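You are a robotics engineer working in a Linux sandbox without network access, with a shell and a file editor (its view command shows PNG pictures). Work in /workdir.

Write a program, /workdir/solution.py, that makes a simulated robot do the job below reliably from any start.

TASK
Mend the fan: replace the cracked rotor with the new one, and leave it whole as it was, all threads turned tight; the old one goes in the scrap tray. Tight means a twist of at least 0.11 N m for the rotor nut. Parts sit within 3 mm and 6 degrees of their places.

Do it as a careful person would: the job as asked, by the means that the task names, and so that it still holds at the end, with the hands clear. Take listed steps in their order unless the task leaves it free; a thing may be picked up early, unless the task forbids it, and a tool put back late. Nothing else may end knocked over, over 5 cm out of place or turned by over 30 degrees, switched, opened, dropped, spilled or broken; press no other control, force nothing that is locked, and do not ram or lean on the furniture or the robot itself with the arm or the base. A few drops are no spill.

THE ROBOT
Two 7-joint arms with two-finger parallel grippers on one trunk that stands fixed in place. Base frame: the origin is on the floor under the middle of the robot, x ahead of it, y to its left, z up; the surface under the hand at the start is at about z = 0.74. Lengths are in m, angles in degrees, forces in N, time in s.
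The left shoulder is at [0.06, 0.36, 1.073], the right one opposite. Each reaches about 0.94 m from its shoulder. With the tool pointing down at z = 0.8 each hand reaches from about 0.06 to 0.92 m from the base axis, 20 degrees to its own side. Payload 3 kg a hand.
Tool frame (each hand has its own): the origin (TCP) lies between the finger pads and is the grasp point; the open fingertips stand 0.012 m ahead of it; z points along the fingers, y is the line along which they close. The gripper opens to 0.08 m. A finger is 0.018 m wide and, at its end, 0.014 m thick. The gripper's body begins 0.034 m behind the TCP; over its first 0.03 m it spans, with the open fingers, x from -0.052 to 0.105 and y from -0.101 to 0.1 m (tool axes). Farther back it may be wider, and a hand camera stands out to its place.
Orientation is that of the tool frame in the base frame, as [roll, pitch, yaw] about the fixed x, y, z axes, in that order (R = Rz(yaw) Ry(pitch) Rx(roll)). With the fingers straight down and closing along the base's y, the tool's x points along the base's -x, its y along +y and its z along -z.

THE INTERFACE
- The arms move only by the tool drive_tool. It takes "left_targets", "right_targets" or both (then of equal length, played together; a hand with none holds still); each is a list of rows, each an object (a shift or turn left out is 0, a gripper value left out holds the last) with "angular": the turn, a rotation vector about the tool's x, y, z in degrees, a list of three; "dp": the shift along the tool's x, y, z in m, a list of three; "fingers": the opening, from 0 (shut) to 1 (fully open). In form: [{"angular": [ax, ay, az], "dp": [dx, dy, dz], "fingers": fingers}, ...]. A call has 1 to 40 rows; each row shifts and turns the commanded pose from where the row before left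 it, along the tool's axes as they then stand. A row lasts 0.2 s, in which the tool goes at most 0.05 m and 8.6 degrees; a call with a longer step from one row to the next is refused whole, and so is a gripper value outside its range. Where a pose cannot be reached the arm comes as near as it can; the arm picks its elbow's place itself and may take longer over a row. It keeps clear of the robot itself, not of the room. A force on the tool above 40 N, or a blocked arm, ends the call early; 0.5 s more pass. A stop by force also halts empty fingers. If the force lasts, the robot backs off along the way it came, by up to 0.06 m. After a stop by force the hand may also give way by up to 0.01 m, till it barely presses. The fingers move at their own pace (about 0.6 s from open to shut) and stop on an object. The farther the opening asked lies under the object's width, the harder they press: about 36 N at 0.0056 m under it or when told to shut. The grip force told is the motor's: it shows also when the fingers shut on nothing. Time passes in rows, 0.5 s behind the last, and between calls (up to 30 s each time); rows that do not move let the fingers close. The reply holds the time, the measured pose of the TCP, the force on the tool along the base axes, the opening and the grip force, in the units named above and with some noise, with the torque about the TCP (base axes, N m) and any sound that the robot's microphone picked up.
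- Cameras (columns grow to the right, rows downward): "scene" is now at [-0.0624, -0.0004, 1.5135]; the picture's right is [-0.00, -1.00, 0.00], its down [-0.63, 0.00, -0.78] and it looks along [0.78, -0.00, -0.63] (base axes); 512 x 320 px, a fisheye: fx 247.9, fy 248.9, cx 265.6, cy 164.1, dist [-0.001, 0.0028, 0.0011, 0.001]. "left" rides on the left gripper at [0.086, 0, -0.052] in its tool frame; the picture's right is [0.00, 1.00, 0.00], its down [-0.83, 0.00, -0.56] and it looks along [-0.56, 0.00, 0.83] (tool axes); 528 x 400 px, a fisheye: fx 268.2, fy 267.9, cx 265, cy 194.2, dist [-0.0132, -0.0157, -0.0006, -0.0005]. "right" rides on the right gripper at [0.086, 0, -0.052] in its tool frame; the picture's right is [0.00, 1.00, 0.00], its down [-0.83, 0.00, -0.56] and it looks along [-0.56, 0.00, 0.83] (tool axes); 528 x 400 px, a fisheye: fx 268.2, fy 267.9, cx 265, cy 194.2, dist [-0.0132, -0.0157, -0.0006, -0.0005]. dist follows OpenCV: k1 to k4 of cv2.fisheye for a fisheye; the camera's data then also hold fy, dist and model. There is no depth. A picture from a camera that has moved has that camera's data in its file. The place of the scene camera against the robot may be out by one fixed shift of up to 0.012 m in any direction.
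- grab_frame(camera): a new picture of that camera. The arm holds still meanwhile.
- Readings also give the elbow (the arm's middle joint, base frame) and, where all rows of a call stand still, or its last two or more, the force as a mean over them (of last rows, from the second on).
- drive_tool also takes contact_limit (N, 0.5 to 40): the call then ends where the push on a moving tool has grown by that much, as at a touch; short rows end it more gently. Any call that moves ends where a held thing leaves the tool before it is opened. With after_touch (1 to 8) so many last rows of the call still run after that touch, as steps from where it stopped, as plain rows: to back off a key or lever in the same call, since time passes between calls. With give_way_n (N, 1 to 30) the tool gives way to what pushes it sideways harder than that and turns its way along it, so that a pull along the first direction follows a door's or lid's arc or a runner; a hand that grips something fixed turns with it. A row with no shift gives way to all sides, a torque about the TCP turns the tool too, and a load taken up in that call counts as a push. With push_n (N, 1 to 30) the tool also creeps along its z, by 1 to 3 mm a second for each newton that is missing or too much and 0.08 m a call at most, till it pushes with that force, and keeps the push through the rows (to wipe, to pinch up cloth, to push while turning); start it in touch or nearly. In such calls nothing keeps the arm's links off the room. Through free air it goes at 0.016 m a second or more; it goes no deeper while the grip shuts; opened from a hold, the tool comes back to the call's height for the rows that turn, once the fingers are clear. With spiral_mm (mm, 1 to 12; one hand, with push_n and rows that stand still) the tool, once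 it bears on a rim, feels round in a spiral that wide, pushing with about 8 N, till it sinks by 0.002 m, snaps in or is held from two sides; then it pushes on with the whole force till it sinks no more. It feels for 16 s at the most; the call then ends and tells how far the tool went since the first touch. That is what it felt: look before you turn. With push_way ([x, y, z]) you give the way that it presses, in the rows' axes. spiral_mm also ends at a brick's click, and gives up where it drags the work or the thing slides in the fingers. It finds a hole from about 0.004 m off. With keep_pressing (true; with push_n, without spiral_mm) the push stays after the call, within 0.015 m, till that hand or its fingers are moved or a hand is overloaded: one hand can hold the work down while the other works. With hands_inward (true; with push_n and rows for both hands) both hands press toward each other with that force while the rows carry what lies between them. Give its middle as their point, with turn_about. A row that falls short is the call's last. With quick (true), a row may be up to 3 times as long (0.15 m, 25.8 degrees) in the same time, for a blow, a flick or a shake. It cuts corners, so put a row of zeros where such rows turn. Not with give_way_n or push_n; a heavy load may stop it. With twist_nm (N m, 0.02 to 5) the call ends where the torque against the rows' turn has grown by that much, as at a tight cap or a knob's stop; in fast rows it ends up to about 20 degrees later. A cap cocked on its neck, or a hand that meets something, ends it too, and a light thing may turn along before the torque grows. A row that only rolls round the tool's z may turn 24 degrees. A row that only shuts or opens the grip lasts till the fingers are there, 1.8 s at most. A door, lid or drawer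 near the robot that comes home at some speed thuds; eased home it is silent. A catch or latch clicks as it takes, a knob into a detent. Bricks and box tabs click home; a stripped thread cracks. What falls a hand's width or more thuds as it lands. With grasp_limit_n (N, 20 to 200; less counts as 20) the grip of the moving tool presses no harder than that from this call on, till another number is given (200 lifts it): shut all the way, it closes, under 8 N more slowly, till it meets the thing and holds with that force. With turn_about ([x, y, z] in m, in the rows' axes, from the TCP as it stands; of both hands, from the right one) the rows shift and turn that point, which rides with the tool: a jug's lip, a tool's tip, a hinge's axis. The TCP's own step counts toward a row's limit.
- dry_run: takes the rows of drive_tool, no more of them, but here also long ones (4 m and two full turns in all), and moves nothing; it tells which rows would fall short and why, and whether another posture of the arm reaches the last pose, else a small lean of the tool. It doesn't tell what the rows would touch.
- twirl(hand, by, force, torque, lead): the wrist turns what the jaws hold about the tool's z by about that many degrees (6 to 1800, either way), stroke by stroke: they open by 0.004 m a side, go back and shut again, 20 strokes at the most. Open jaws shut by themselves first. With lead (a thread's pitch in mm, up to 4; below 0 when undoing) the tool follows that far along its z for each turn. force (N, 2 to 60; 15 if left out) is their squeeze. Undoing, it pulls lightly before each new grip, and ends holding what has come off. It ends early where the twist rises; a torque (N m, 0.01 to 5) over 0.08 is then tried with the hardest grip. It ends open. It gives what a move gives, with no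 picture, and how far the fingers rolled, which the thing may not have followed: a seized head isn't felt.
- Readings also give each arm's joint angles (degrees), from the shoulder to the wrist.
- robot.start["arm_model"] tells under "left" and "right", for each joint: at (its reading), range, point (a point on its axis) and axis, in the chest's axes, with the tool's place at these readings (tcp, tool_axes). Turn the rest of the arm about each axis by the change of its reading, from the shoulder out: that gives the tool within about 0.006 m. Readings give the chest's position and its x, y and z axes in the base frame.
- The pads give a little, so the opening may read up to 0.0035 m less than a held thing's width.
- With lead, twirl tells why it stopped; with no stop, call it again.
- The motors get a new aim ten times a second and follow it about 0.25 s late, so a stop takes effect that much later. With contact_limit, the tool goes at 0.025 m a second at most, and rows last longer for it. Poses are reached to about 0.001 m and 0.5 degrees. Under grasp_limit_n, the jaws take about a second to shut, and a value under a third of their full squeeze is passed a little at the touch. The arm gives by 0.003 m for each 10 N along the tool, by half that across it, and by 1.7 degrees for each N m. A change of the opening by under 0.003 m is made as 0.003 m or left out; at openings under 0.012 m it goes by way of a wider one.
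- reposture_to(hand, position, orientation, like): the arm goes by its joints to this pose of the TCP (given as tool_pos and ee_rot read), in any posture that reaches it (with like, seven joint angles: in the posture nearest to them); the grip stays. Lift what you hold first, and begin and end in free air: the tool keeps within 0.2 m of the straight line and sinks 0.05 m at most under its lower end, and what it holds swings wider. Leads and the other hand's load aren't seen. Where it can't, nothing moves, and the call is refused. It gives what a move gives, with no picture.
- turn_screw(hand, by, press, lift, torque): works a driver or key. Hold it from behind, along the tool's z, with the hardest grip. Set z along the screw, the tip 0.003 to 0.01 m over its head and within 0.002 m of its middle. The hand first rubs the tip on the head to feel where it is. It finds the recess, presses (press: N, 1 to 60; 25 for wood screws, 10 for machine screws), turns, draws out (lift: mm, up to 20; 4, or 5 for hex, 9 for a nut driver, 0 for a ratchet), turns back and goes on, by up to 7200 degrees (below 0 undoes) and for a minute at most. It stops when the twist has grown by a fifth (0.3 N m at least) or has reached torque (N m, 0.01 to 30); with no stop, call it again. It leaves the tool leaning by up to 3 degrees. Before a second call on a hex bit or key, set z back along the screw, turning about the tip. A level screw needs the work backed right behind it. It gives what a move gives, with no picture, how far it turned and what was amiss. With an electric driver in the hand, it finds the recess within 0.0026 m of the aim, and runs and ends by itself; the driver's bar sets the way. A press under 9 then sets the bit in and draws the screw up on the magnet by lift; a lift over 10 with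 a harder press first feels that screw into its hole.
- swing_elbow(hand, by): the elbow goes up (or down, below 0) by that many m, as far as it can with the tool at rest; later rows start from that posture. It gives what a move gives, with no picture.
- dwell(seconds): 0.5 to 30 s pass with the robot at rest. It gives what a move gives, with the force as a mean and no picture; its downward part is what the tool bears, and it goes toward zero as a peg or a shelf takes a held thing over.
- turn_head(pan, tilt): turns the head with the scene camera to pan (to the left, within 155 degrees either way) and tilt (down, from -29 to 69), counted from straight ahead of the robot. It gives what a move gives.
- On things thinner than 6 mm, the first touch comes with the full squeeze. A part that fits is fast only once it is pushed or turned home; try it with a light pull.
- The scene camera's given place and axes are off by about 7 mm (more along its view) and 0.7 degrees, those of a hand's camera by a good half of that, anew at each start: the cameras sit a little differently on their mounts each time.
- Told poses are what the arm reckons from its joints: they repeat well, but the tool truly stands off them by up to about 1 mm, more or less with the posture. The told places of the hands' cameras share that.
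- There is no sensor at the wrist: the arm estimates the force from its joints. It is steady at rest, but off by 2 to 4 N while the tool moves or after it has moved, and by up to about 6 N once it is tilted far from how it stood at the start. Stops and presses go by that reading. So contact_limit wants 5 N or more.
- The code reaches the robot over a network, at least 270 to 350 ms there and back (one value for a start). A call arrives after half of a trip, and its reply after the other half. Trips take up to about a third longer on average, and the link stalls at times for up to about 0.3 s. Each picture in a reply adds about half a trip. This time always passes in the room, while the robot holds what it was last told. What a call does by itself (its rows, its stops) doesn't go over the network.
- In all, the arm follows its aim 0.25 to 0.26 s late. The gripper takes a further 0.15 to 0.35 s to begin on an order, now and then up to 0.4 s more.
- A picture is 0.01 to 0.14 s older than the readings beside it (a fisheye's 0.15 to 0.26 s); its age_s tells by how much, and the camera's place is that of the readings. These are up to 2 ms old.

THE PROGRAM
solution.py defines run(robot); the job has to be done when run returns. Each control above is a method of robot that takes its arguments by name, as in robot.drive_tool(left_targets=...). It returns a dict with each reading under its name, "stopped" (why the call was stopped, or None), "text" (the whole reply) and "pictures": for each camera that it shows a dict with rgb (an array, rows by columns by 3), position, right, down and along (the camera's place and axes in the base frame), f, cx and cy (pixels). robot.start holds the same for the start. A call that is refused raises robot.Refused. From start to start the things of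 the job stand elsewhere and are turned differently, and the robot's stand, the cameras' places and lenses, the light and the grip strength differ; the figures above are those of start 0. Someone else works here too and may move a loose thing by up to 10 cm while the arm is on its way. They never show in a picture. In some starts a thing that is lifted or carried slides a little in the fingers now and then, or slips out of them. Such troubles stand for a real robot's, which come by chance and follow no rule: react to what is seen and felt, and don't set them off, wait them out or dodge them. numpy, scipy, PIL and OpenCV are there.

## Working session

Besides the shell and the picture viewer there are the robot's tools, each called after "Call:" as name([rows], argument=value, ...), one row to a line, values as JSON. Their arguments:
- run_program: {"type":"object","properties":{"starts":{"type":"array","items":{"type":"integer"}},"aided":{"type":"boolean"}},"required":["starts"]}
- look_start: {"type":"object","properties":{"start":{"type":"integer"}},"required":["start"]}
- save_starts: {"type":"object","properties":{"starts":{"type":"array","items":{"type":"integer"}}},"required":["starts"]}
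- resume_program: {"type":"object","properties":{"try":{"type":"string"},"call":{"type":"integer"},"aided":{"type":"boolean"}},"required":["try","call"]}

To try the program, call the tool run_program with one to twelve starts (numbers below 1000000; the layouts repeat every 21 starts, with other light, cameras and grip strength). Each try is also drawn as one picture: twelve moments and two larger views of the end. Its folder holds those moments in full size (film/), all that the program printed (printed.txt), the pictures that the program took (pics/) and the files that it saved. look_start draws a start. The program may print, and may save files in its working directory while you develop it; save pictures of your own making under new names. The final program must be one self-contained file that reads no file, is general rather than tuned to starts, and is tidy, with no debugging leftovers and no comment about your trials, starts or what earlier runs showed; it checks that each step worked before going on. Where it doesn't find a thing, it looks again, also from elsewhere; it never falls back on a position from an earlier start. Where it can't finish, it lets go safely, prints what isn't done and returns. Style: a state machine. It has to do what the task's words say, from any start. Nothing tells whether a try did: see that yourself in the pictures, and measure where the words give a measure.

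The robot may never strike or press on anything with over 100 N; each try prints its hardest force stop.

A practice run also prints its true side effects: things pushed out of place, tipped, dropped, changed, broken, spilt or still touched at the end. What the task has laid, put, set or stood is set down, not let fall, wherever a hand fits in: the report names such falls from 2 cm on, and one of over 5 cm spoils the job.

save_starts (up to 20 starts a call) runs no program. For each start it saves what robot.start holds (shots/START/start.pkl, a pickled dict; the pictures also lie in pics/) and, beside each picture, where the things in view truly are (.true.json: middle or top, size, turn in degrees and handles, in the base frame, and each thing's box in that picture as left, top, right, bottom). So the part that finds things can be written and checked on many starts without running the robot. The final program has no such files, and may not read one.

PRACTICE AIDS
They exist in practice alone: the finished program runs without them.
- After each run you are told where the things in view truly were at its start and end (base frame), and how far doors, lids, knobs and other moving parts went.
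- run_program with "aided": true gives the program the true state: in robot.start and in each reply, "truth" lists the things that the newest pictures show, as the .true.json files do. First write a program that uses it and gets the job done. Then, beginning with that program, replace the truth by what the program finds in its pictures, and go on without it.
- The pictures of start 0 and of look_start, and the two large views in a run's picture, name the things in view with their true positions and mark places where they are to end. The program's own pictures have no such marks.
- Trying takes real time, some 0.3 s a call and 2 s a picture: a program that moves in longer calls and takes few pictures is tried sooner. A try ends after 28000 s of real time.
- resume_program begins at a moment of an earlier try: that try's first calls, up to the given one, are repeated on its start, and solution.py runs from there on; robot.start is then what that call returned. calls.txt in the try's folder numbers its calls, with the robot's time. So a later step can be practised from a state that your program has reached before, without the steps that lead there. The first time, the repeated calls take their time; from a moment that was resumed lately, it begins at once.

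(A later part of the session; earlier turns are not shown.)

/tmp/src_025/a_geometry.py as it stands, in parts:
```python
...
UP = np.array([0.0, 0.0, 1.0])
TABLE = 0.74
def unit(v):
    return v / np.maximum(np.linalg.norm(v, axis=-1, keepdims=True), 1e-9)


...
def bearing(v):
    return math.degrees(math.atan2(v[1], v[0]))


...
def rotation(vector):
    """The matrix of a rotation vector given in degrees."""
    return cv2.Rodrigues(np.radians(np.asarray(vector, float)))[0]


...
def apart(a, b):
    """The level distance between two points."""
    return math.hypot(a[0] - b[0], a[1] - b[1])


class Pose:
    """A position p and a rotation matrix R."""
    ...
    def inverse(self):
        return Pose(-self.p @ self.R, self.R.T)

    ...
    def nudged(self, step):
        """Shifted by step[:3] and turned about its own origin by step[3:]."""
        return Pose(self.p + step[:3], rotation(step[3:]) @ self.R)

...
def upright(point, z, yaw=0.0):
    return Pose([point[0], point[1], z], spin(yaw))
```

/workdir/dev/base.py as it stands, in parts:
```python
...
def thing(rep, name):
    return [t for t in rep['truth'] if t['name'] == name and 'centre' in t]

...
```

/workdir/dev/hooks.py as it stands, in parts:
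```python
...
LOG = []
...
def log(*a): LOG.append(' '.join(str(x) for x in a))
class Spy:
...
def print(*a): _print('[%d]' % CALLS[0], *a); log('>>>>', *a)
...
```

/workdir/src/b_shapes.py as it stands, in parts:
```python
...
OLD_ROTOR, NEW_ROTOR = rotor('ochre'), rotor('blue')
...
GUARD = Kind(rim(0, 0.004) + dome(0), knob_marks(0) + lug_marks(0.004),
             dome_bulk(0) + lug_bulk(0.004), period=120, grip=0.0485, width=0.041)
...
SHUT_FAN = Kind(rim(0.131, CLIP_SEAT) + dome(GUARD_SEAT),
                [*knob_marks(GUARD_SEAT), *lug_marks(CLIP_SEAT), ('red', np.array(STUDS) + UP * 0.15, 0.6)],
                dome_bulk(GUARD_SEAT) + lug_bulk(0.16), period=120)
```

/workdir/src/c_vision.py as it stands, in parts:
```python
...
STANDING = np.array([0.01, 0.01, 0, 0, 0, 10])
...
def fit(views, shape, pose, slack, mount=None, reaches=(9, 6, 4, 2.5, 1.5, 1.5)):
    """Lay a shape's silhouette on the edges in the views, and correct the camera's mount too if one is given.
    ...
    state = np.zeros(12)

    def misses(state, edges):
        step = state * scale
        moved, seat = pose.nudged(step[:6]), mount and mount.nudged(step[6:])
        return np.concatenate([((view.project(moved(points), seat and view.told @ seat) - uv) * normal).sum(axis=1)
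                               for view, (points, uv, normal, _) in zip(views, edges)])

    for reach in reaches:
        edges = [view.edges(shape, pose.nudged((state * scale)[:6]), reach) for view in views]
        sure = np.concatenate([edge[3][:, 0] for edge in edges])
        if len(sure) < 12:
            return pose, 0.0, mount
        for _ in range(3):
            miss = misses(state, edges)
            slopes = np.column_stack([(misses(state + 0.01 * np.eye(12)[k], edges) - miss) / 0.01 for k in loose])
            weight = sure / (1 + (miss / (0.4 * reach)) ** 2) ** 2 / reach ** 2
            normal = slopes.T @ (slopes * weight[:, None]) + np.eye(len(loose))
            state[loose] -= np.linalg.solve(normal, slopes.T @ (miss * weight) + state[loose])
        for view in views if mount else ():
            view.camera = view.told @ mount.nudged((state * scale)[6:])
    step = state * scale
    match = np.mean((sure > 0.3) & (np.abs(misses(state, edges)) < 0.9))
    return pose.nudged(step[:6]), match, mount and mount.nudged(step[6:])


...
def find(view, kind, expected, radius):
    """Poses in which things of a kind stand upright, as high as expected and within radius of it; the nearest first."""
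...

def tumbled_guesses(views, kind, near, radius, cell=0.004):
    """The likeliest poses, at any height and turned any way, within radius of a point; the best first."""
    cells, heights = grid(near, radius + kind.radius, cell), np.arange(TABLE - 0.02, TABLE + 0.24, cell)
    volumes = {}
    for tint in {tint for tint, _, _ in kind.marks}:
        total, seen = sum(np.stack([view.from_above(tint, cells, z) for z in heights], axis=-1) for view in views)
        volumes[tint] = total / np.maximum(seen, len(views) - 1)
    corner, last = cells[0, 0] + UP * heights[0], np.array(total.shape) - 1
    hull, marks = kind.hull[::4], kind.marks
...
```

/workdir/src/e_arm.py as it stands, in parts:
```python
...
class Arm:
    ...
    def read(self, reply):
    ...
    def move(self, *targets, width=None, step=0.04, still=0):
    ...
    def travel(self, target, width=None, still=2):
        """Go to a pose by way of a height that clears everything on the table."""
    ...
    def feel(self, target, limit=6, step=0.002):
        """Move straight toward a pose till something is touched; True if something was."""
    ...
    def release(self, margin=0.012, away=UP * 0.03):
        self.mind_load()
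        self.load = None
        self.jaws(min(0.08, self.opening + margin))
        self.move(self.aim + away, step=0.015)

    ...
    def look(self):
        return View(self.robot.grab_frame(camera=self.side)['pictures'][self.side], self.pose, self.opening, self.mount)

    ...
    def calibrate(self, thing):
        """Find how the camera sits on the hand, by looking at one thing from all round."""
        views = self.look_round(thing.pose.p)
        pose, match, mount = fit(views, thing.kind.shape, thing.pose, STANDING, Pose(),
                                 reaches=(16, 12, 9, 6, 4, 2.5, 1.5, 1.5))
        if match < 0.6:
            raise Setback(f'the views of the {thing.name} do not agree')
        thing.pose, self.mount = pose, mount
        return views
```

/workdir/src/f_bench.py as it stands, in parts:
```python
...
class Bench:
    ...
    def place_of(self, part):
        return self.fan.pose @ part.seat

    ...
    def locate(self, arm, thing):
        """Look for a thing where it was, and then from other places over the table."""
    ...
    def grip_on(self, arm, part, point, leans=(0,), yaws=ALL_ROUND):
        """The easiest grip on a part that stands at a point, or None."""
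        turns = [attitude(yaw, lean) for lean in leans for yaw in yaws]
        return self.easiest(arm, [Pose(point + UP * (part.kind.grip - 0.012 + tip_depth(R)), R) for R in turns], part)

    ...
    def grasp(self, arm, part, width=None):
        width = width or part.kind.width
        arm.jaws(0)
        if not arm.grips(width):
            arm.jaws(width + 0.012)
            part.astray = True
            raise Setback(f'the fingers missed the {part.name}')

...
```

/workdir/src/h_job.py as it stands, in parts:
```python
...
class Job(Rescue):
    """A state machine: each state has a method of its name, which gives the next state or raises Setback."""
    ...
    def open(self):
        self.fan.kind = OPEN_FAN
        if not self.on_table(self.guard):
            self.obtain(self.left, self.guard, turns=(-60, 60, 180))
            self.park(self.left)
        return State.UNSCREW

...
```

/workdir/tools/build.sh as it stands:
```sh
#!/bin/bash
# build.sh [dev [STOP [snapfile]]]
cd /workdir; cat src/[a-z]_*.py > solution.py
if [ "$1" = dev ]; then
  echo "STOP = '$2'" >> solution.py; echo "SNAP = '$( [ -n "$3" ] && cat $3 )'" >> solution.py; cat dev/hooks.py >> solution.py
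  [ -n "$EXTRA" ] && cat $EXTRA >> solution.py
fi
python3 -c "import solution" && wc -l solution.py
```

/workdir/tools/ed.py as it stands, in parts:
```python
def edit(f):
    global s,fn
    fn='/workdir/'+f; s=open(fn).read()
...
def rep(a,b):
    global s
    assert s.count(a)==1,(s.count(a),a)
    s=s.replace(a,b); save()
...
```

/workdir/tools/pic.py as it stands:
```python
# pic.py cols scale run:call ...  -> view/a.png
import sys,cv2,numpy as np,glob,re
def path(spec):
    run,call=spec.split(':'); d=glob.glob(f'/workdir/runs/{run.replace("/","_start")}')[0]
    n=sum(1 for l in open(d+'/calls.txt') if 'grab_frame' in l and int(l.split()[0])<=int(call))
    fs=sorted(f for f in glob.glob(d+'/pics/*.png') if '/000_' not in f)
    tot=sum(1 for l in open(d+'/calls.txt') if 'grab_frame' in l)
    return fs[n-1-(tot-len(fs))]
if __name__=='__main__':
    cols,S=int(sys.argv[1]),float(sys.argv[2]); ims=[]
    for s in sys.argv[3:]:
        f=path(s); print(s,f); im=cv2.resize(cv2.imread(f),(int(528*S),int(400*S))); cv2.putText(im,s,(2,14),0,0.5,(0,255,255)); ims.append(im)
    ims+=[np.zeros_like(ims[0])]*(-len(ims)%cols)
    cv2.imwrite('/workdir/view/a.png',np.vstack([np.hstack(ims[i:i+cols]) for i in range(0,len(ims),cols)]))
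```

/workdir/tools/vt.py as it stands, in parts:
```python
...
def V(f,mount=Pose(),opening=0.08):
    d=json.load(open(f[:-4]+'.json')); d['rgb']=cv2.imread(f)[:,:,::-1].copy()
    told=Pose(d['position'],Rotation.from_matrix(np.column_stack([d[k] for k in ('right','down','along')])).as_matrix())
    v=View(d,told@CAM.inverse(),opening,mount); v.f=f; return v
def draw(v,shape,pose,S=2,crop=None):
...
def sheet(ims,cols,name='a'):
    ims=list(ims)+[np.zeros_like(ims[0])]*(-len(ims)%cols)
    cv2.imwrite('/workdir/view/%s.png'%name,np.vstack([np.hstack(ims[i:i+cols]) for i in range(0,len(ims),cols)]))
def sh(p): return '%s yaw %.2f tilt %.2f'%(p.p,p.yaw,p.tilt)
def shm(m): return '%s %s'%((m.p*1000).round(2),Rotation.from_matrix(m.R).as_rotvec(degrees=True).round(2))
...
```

View /workdir/runs/025_start118/film.png

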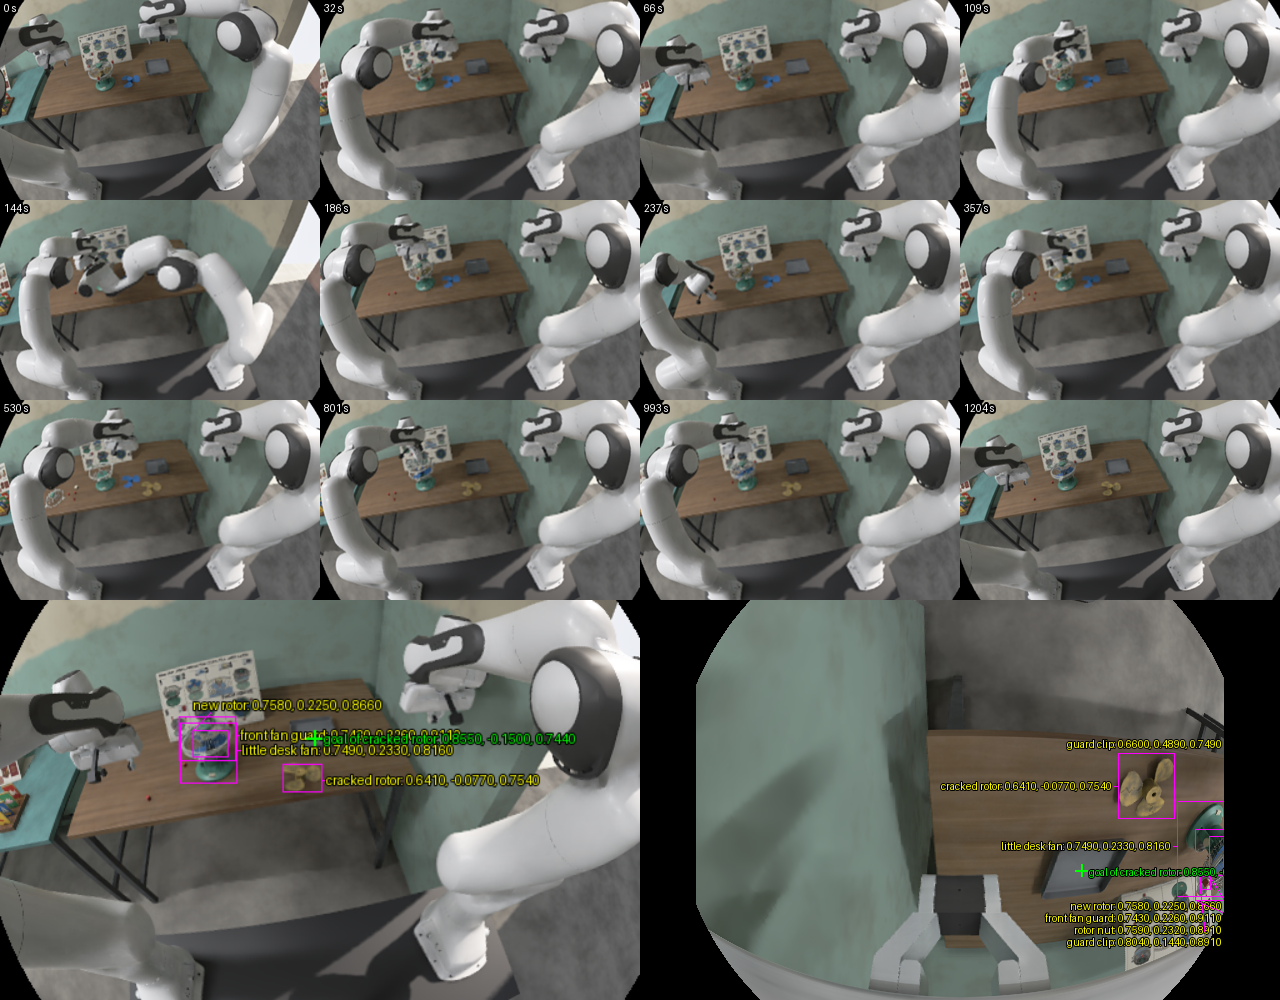

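```bash
cd /workdir && cat > tools/t17.py <<'E'
exec(open('/workdir/tools/vt.py').read())
run=sys.argv[1]; calls=sys.argv[4:]
true=upright((float(sys.argv[2]),float(sys.argv[3])),TABLE,0)
v0=V(picpath(f'{run}:{calls[0]}'),None)
f=find(v0,SHUT_FAN,true,0.02); print([sh(p) for p in f])
vs=[V(picpath(f'{run}:{c}'),None) for c in calls[1:]]
for v in vs: print(v.tool.p, v.tool.yaw)
pose,match,mount=fit(vs,SHUT_FAN.shape,f[0],STANDING,Pose(),reaches=(16,12,9,6,4,2.5,1.5,1.5))
print(sh(pose),match,shm(mount))
sheet([draw(v,SHUT_FAN.shape,pose,3,600) for v in vs],2)
E
python3 tools/t17.py 025/117 0.71 0.1 5 7 9 11 13
```

```text
['[0.6992 0.104  0.74  ] yaw -0.20 tilt 0.00']
[0.683  0.0848 0.9891] -19.756102129732717
[0.6759 0.1182 1.0384] -54.22793748744155
[0.7093 0.1278 0.9778] 108.87730903215326
[0.7212 0.0952 1.0077] -59.30541119593307
[0.7022 0.1042 0.74  ] yaw 0.65 tilt 0.00 0.22706422018348624 [0.92 1.21 1.74] [-0.08  0.02 -0.01]
```

View /workdir/view/a.png

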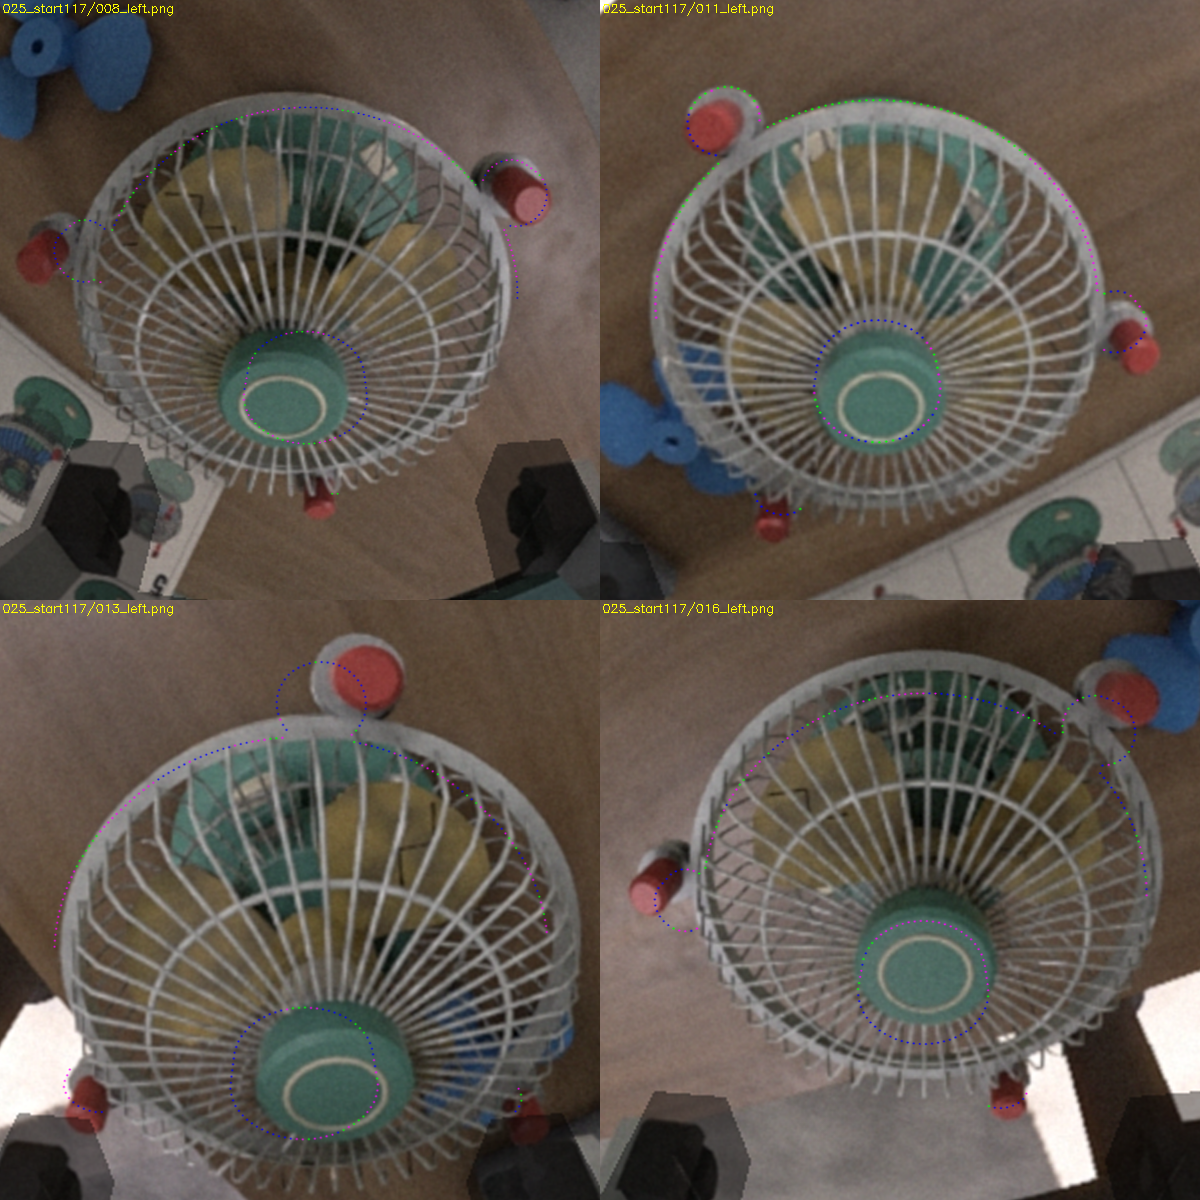

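```bash
cd /workdir && awk '$1>=235 && $1<=345 {printf "%s:%s:%s  ", $1, $2, substr($4,1,5)}' runs/025_start118/calls.txt; echo; python3 tools/pic.py 4 0.72 $(awk '$1>=245 && $1<=330 && $4=="grab_frame" {print "025/118:"$1}' runs/025_start118/calls.txt | head -20) >/dev/null
```

```text
235:814.2:grab_  236:816.0:drive  237:816.4:grab_  238:819.6:drive  239:820.0:grab_  240:822.9:drive  241:823.3:grab_  242:825.4:drive  243:826.5:drive  244:828.4:drive  245:830.0:drive  246:830.4:grab_  247:832.3:drive  248:836.6:drive  249:836.9:grab_  250:839.2:drive  251:841.5:drive  252:842.6:drive  253:843.9:drive  254:848.9:drive  255:850.2:drive  256:851.5:drive  257:854.2:drive  258:854.7:grab_  259:858.2:drive  260:860.7:drive  261:862.2:drive  262:863.7:drive  263:865.2:drive  264:867.4:drive  265:870.3:drive  266:870.6:grab_  267:874.4:drive  268:874.8:grab_  269:877.7:drive  270:878.1:grab_  271:880.0:drive  272:881.8:drive  273:883.3:drive  274:883.7:grab_  275:885.6:drive  276:889.0:drive  277:890.7:dwell  278:893.4:drive  279:893.8:grab_  280:897.9:drive  281:898.2:grab_  282:902.3:drive  283:902.6:grab_  284:906.7:drive  285:907.1:grab_  286:918.5:drive  287:918.8:grab_  288:923.5:drive  289:923.9:grab_  290:928.8:drive  291:929.1:grab_  292:933.6:drive  293:934.0:grab_  294:942.4:drive  295:942.8:grab_  296:945.6:drive  297:946.0:grab_  298:948.6:drive  299:949.0:grab_  300:951.5:drive  301:953.4:drive  302:954.8:drive  303:957.7:drive  304:960.3:drive  305:961.6:drive  306:963.7:drive  307:964.1:grab_  308:967.4:drive  309:967.8:grab_  310:971.0:drive  311:971.4:grab_  312:974.7:drive  313:975.1:grab_  314:979.2:drive  315:979.6:grab_  316:983.1:drive  317:983.5:grab_  318:988.0:drive  319:988.5:grab_  320:992.8:drive  321:993.2:grab_  322:996.6:drive  323:997.0:grab_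  324:1000.1:drive  325:1000.5:grab_  326:1003.9:drive  327:1004.2:grab_  328:1008.4:drive  329:1008.8:grab_  330:1012.3:drive  331:1012.6:grab_  332:1017.2:drive  333:1017.5:grab_  334:1021.9:drive  335:1022.3:grab_  336:1025.7:drive  337:1026.1:grab_  338:1029.2:drive  339:1029.6:grab_  340:1032.9:drive  341:1033.3:grab_  342:1037.5:drive  343:1037.9:grab_  344:1041.4:drive  345:1041.8:grab_  
```

View /workdir/view/a.png

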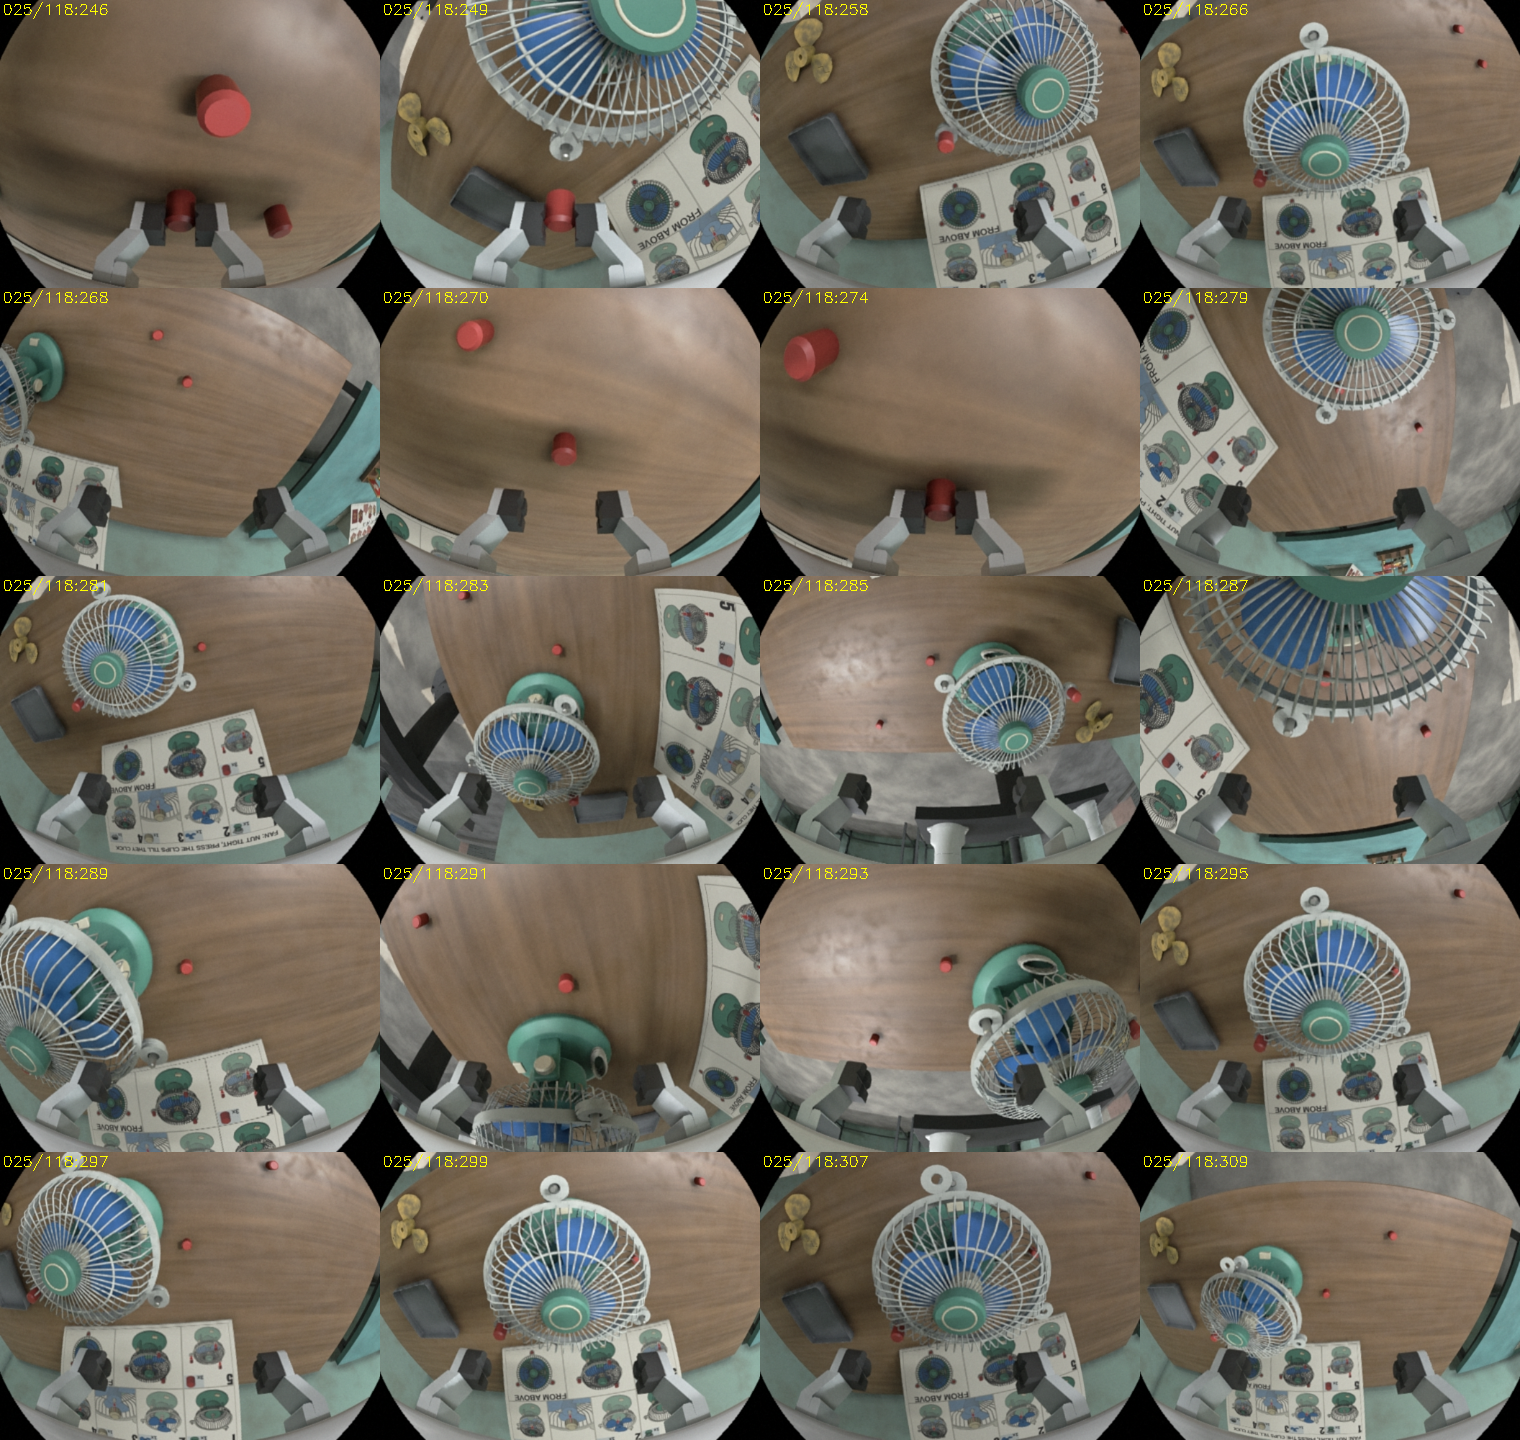

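```bash
cd /workdir && python3 - <<'E'
exec(open('tools/ed.py').read())
edit('src/c_vision.py')
rep('''def tumbled_guesses(''','''def find_mount(views, kind, expected):
    """Fit a standing thing and the camera's mount together, starting from where each view alone puts the thing."""
    slopes, shifts = [0.1 * np.eye(5)], [np.zeros(5)]
    for view in views:
        for pose in find(view, kind, expected, 0.05)[:1]:
            slopes.append(np.column_stack([np.eye(3)[:, :2], -view.told.R]))
            shifts.append(pose.p - expected.p)
    x, y, *offset = np.linalg.lstsq(np.vstack(slopes), np.concatenate(shifts), rcond=None)[0]
    pose, mount = expected + (x, y, 0), Pose(offset)
    for _ in range(2):
        pose, match, mount = fit(views, kind.shape, pose, STANDING, mount)
    return pose, match, mount


def tumbled_guesses(''')
rep('''    for reach in reaches:
        edges = [view.edges''','''    for reach in reaches:
        for view in views if mount else ():
            view.camera = view.told @ mount.nudged((state * scale)[6:])
        edges = [view.edges''')
rep('''        for view in views if mount else ():
            view.camera = view.told @ mount.nudged((state * scale)[6:])
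    step = state * scale
''','''    step = state * scale
''')
edit('src/e_arm.py')
rep('''        pose, match, mount = fit(views, thing.kind.shape, thing.pose, STANDING, Pose(),
                                 reaches=(16, 12, 9, 6, 4, 2.5, 1.5, 1.5))
''','''        pose, match, mount = find_mount(views, thing.kind, thing.pose)
''')
E
cat > tools/t18.py <<'E'
# calibration robustness: all logged calibrations, with extra synthetic mount errors
exec(open('/workdir/tools/vt.py').read())
from multiprocessing import Pool
cases=[]
for lf in sorted(glob.glob('/workdir/runs/02[1-4]_start*/log.txt')):
    run=lf.split('/')[-2].replace('_start','/'); grabs=[]
    for l in open(lf):
        m=re.match(r'(\d+) (grab_frame|\S+ [LR] \S*look )',l)
        if m: grabs.append(int(m[1]))
        m=re.match(r' +mount (\w+) (\[.*?\]) (\[.*?\]) \[(.*?)\] yaw (\S+)',l)
        if m: cases.append((run,m[1],grabs[-5:],Pose(np.array(eval(m[2]))/1000,rotation(eval(m[3]))),upright([float(x) for x in m[4].split()],TABLE,float(m[5]))))
seen=set(); cases=[c for c in cases if (c[0].split('/')[1],c[1]) not in seen and not seen.add((c[0].split('/')[1],c[1]))]
cases.append(('025/117','left',[5,7,9,11,13],Pose(),upright((0.71,0.1),TABLE,0)))
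def one(a):
    (run,side,calls,m0,p0),k=a; kind=SHUT_FAN if side=='left' else NEW_ROTOR
    rng=np.random.default_rng(k+calls[0]+int(run.split('/')[1])*100)
    err=Pose() if k==0 else m0@Pose(unit(rng.normal(size=3))*float(sys.argv[1])/1000,rotation(unit(rng.normal(size=3))*float(sys.argv[2]))).inverse()
    vs=[V(picpath(f'{run}:{c}'),None) for c in calls]
    for v in vs: v.told=v.camera=v.told@err
    f=find(vs[0],kind,p0+rng.normal(size=3)*[0.008,0.008,0],0.02) or find(vs[0],kind,p0,0.2)
    if not f: return f'{run} {side} {k} NOT FOUND'
    t=time.process_time(); pose,match,mount=find_mount(vs[1:],kind,f[0]); d=m0.inverse()@err@mount
    bad=match<0.6 or np.linalg.norm(d.p)>0.001 or apart(pose.p,p0.p)>0.0004
    return f'{run} {side} {k} {"BAD" if bad else "ok"} match {match:.2f} dmount {shm(d)} dpose {apart(pose.p,p0.p)*1000:.2f} true {shm(m0)} t {time.process_time()-t:.1f}'
with Pool(8) as P: R=P.map(one,[(c,k) for c in cases for k in range(3)])
print(len(R),'cases'); print('\n'.join(r for r in R if ' ok ' not in r or '/10 ' in r))
print('sizes',sorted(round(float(np.linalg.norm(c[3].p))*1000,1) for c in cases))
E
nproc; OMP_NUM_THREADS=1 timeout 560 python3 tools/t18.py 14 1.0 2>&1 | cut -c1-260 | tail -40
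```

```text
2
021/111 left 2 BAD match 0.81 dmount [-1.73 -0.24  0.  ] [-0.11  0.49 -0.86] dpose 0.12 true [-4.53 -4.11 -1.  ] [-0.16 -0.44 -0.23] t 0.9
021/111 right 1 BAD match 1.00 dmount [ 1.17 -1.26 -0.21] [-0.22 -0.33  0.49] dpose 0.05 true [-3.13  0.09 -1.76] [ 0.01 -0.04  0.04] t 0.6
021/111 right 2 BAD match 1.00 dmount [-0.93 -0.72 -0.14] [-0.13  0.1   0.28] dpose 0.04 true [-3.13  0.09 -1.76] [ 0.01 -0.04  0.04] t 0.6
022/0 right 1 BAD match 1.00 dmount [1.72 0.56 0.12] [ 0.1  -0.49  0.64] dpose 0.10 true [-0.44  0.13  1.18] [ 0.1  -0.07 -0.02] t 0.7
022/0 right 2 BAD match 1.00 dmount [ 2.07 -0.15  0.  ] [-0.03 -0.55  0.63] dpose 0.11 true [-0.44  0.13  1.18] [ 0.1  -0.07 -0.02] t 0.7
022/1 left 1 BAD match 0.84 dmount [-1.22  0.07  0.04] [ 0.02  0.36 -0.47] dpose 0.08 true [-0.02 -1.78  6.58] [0.05 0.04 0.04] t 0.9
022/1 left 2 BAD match 0.84 dmount [-1.33  0.1   0.04] [ 0.03  0.4  -0.58] dpose 0.08 true [-0.02 -1.78  6.58] [0.05 0.04 0.04] t 0.9
022/10 left 0 ok match 0.83 dmount [-0.09 -0.18 -0.05] [-0.06  0.03 -0.01] dpose 0.04 true [-1.07  3.19  0.25] [-0.44 -0.01  0.01] t 0.9
022/10 left 1 NOT FOUND
022/10 left 2 ok match 0.83 dmount [ 0.21 -0.39 -0.12] [-0.12 -0.06  0.1 ] dpose 0.04 true [-1.07  3.19  0.25] [-0.44 -0.01  0.01] t 0.9
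022/10 right 0 ok match 1.00 dmount [-0.21 -0.18 -0.29] [-0.04  0.07 -0.09] dpose 0.13 true [-0.68 -1.79 -8.47] [ 0.19  0.05 -0.13] t 0.7
022/10 right 1 BAD match 1.00 dmount [-1.38 -0.59 -0.41] [-0.11  0.38 -0.47] dpose 0.66 true [-0.68 -1.79 -8.47] [ 0.19  0.05 -0.13] t 0.7
022/10 right 2 BAD match 1.00 dmount [-1.7   0.25 -0.21] [ 0.03  0.47 -0.55] dpose 0.79 true [-0.68 -1.79 -8.47] [ 0.19  0.05 -0.13] t 0.7
022/11 left 1 BAD match 0.84 dmount [ 1.99 -0.33 -0.11] [-0.09 -0.58  0.81] dpose 0.11 true [-3.61 -0.84  1.08] [-0.35 -0.2  -0.05] t 1.0
022/11 right 2 BAD match 0.99 dmount [-0.94  0.84 -0.11] [0.13 0.1  0.25] dpose 0.15 true [ 2.07  1.24 -7.56] [0.1  0.24 0.04] t 0.6
022/12 right 1 BAD match 0.99 dmount [-2.6  -0.61 -0.04] [-0.1   0.57 -0.4 ] dpose 0.04 true [-1.41  1.92  1.25] [0.01 0.2  0.16] t 0.6
022/12 right 2 BAD match 0.99 dmount [-1.16  0.24  0.03] [0.05 0.11 0.39] dpose 0.05 true [-1.41  1.92  1.25] [0.01 0.2  0.16] t 0.7
022/2 left 2 BAD match 0.83 dmount [-1.4  0.   0. ] [-0.    0.41 -0.67] dpose 0.06 true [ 0.3   4.48 -3.25] [-0.26 -0.22 -0.15] t 0.9
022/2 right 2 BAD match 1.00 dmount [2.19 0.53 0.18] [ 0.09 -0.48  0.33] dpose 0.03 true [ 1.4  -1.16  2.72] [ 0.15  0.04 -0.02] t 0.7
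022/3 left 1 BAD match 0.84 dmount [1.22 0.04 0.01] [ 0.02 -0.37  0.61] dpose 0.09 true [-4.26  1.54  3.9 ] [-0.09  0.13  0.2 ] t 0.9
022/3 right 1 BAD match 0.99 dmount [-2.27 -0.21  0.13] [-0.04  0.6  -0.75] dpose 0.08 true [-1.69 -3.24  4.49] [0.11 0.01 0.05] t 0.7
022/3 right 2 BAD match 0.99 dmount [1.98 0.16 0.16] [ 0.03 -0.53  0.67] dpose 0.04 true [-1.69 -3.24  4.49] [0.11 0.01 0.05] t 0.7
022/5 left 1 NOT FOUND
022/5 left 2 BAD match 0.80 dmount [-1.06 -0.26 -0.06] [-0.08  0.31 -0.41] dpose 0.03 true [ 0.99 -1.27 -1.58] [-0.08  0.11  0.06] t 0.9
022/5 right 1 BAD match 0.99 dmount [ 1.25 -0.2  -0.23] [-0.05 -0.21 -0.01] dpose 0.05 true [ 1.61 -4.1  -7.57] [0.05 0.16 0.08] t 0.7
022/5 right 2 BAD match 0.99 dmount [-2.58 -0.82 -0.31] [-0.15  0.63 -0.75] dpose 0.08 true [ 1.61 -4.1  -7.57] [0.05 0.16 0.08] t 0.6
022/6 left 1 BAD match 0.81 dmount [-1.19 -0.2  -0.03] [-0.08  0.34 -0.53] dpose 0.07 true [-3.97 -1.4  -3.64] [-0.1  -0.18 -0.01] t 0.9
022/6 left 2 BAD match 0.81 dmount [-1.65 -0.22 -0.02] [-0.09  0.47 -0.67] dpose 0.09 true [-3.97 -1.4  -3.64] [-0.1  -0.18 -0.01] t 0.9
022/6 right 1 BAD match 0.99 dmount [-2.11  1.17 -0.05] [ 0.18  0.47 -0.37] dpose 0.04 true [-4.37 -0.4  -7.19] [ 0.18 -0.01  0.09] t 0.6
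022/6 right 2 BAD match 0.99 dmount [ 1.47  0.48 -0.22] [ 0.08 -0.47  0.86] dpose 0.18 true [-4.37 -0.4  -7.19] [ 0.18 -0.01  0.09] t 0.6
022/7 left 1 NOT FOUND
022/7 left 2 NOT FOUND
022/7 right 1 BAD match 1.00 dmount [ 0.71  0.48 -0.01] [ 0.07 -0.25  0.4 ] dpose 0.54 true [ 5.52  1.89 -3.31] [0.02 0.07 0.07] t 0.6
022/8 left 1 BAD match 0.82 dmount [-1.39  0.09  0.01] [ 0.04  0.4  -0.62] dpose 0.07 true [ 3.82 -1.78  3.53] [ 0.13  0.   -0.07] t 0.9
022/8 left 2 BAD match 0.82 dmount [-1.45  0.04  0.01] [ 0.02  0.42 -0.66] dpose 0.07 true [ 3.82 -1.78  3.53] [ 0.13  0.   -0.07] t 0.8
022/9 right 1 BAD match 1.00 dmount [1.38 0.33 0.16] [ 0.05 -0.34  0.28] dpose 0.12 true [4.03 0.5  1.77] [-0.15  0.3   0.22] t 0.6
025/117 left 0 BAD match 0.83 dmount [ 0.05  3.24 12.57] [-0.15  0.23  0.19] dpose 1.39 true [0. 0. 0.] [0. 0. 0.] t 0.9
025/117 left 1 NOT FOUND
025/117 left 2 BAD match 0.83 dmount [-1.39  3.31 12.59] [-0.12  0.69 -0.47] dpose 1.44 true [0. 0. 0.] [0. 0. 0.] t 0.9
sizes [0.0, 0.7, 0.7, 1.2, 1.3, 1.4, 1.6, 2.2, 2.2, 2.3, 2.7, 3.0, 3.0, 3.3, 3.4, 3.4, 3.5, 3.6, 3.6, 3.8, 3.9, 4.2, 4.2, 4.3, 4.4, 4.5, 5.0, 5.1, 5.1, 5.2, 5.5, 5.5, 5.6, 5.6, 5.8, 6.0, 6.2, 6.7, 6.7, 6.8, 6.9, 7.3, 7.5, 7.9, 8.4, 8.7, 8.8, 9.1, 11.3]
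```

```bash
cd /workdir && cat > dev/x_slide.py <<'E'

def run(robot):
    spy = Spy(robot)
    try:
        job = Job(spy); arm = job.left
        job.fan.pose = upright((0.75, 0.25), TABLE)
        job.calibrate(arm, job.fan)
        for shift, lift in (((0, -0.04, 0), 0), ((0, 0.04, 0), 0), ((-0.04, 0, 0), 0), ((0.04, 0, 0), 0), ((0, -0.04, 0), -0.001), ((0, 0.04, 0), -0.001)):
            log('#### slide', shift, lift)
            job.locate(arm, job.fan)
            grip = job.grip_on(arm, job.guard, job.place_of(job.guard).p, yaws=bearing(shift) + np.array([-90, 90]))
            arm.travel(grip + UP * 0.02, width=GUARD.width + 0.022, still=0)
            arm.feel(grip, step=0.004)
            job.grasp(arm, job.guard)
            for k in (0.25, 0.5, 1):
                arm.move(grip + UP * lift + np.array(shift) * k, step=0.005)
                arm.look()
            arm.release()
        job.locate(arm, job.fan)
    except Exception: print(traceback.format_exc()[-900:])
    open('log.txt', 'w').write('\n'.join(LOG) + '\n')
E
EXTRA=dev/x_slide.py tools/build.sh dev
```

```text
1707 solution.py
```

Call:
resume_program(try="025_start118", call=299, aided=true)

```text
start 118: the program ran to its end; ended at 1096 s after 91 calls; force stops 0; side effects: none; picture: runs/026_start118/film.png
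truly, at the start (base frame, m): new rotor middle [0.745, 0.056, 0.754], turned -79.0 degrees; front fan guard middle [0.749, 0.25, 0.901], turned -90.0 degrees; rotor nut middle [0.76, 0.25, 0.891], turned -90.0 degrees; guard clip middle [0.661, 0.25, 0.89], turned -90.0 degrees; guard clip middle [0.81, 0.164, 0.89], turned -90.0 degrees; guard clip middle [0.81, 0.336, 0.89], turned -90.0 degrees; cracked rotor middle [0.76, 0.243, 0.866], turned -90.0 degrees; scrap tray top [0.855, -0.15, 0.744], turned -90.0 degrees; scrap tray middle [0.855, -0.15, 0.752], turned -90.0 degrees; little desk fan middle [0.749, 0.25, 0.816], turned -90.0 degrees
truly, at the end (base frame, m): new rotor middle [0.758, 0.232, 0.866], turned -95.0 degrees; front fan guard middle [0.748, 0.24, 0.901], turned -93.0 degrees; rotor nut middle [0.759, 0.239, 0.891], turned 146.0 degrees; guard clip middle [0.66, 0.489, 0.749], turned -118.0 degrees; guard clip middle [0.804, 0.151, 0.89], turned -76.0 degrees; guard clip middle [0.801, 0.358, 0.749], turned -111.0 degrees; cracked rotor middle [0.641, -0.077, 0.754], turned -90.0 degrees; scrap tray top [0.855, -0.15, 0.744], turned -90.0 degrees; little desk fan middle [0.748, 0.239, 0.816], turned -93.0 degrees; fan leaflet middle [1.082, 0.251, 0.873], turned -85.0 degrees
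```

```bash
cd /workdir && python3 - <<'E'
import re
for l in open('runs/026_start118/log.txt'):
    if l.startswith('####') or '>>>>' in l: print(l.strip()[:300])
    elif re.match(r'\d+ \S+ L (\S*move) ',l) and 'travel' not in l and 'release' not in l: w=l.split(); print('  ',w[0],w[4],w[6],end=' '); show=True
    elif l.startswith('      T') and globals().get('show'):
        show=False; print(' | '.join(x.strip() for x in l[8:].split(';') if 'fan guard' in x or 'rotor nut' in x))
E
```

```text
#### slide (0, -0.04, 0) 0
   17 [0.7577,0.2403,0.9259] [0.0,8.2,-0.4] fan guard [0.746,0.242,0.902] -93.0 1 | rotor nut [0.758,0.242,0.892] 146.0 1
   19 [0.7584,0.232,0.9284] [-5.2,11.8,5.2] fan guard [0.747,0.234,0.904] -93.0 4 | rotor nut [0.758,0.235,0.894] 147.0 4
   21 [0.7587,0.2103,0.9281] [-0.6,8.7,6.0] fan guard [0.747,0.212,0.904] -93.0 4 | rotor nut [0.759,0.214,0.894] 146.0 4
#### slide (0, 0.04, 0) 0
   30 [0.7582,0.2266,0.9255] [0.9,-4.5,-0.1] fan guard [0.748,0.227,0.902] -93.0 1 | rotor nut [0.759,0.225,0.892] 146.0 1
   32 [0.7585,0.234,0.9284] [0.0,-8.0,3.5] fan guard [0.748,0.234,0.905] -93.0 2 | rotor nut [0.76,0.232,0.894] 146.0 3
   34 [0.7585,0.2556,0.9278] [0.9,-6.3,2.4] fan guard [0.748,0.255,0.904] -93.0 4 | rotor nut [0.759,0.252,0.894] 146.0 4
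#### slide (-0.04, 0, 0) 0
   43 [0.7524,0.2426,0.9274] [8.3,1.2,0.1] fan guard [0.741,0.244,0.903] -93.0 1 | rotor nut [0.754,0.244,0.892] 146.0 2
   45 [0.7432,0.2427,0.9294] [9.8,2.0,3.1] fan guard [0.733,0.244,0.904] -93.0 3 | rotor nut [0.746,0.243,0.894] 146.0 3
   47 [0.7225,0.2418,0.9288] [8.9,-0.2,1.8] fan guard [0.712,0.243,0.904] -93.0 3 | rotor nut [0.726,0.243,0.894] 146.0 3
#### slide (0.04, 0, 0) 0
   56 [0.7405,0.2408,0.9263] [-8.5,1.5,2.9] fan guard [0.729,0.243,0.903] -94.0 2 | rotor nut [0.738,0.242,0.892] 146.0 2
   58 [0.7501,0.2406,0.9277] [-8.6,1.1,5.9] fan guard [0.738,0.243,0.905] -94.0 4 | rotor nut [0.747,0.242,0.894] 146.0 4
   60 [0.7702,0.2402,0.928] [-8.3,1.4,6.7] fan guard [0.758,0.242,0.905] -94.0 4 | rotor nut [0.767,0.242,0.894] 146.0 4
#### slide (0, -0.04, 0) -0.001
   69 [0.757,0.2361,0.9264] [-2.2,10.5,4.1] fan guard [0.746,0.237,0.902] -93.0 1 | rotor nut [0.757,0.238,0.892] 146.0 1
   71 [0.7573,0.2275,0.9282] [-3.8,11.4,7.4] fan guard [0.746,0.229,0.904] -93.0 4 | rotor nut [0.757,0.231,0.894] 147.0 4
   73 [0.7583,0.2054,0.9279] [-2.0,9.9,7.5] fan guard [0.747,0.208,0.904] -93.0 4 | rotor nut [0.758,0.209,0.894] 147.0 4
#### slide (0, 0.04, 0) -0.001
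   82 [0.758,0.223,0.9259] [-0.4,-7.0,1.6] fan guard [0.747,0.223,0.902] -93.0 1 | rotor nut [0.759,0.221,0.892] 146.0 1
   84 [0.7579,0.2302,0.9282] [-0.1,-10.3,4.6] fan guard [0.748,0.23,0.904] -93.0 3 | rotor nut [0.759,0.227,0.894] 146.0 3
   86 [0.7583,0.2516,0.9283] [1.1,-8.0,4.5] fan guard [0.748,0.251,0.904] -93.0 4 | rotor nut [0.759,0.249,0.894] 146.0 4
```

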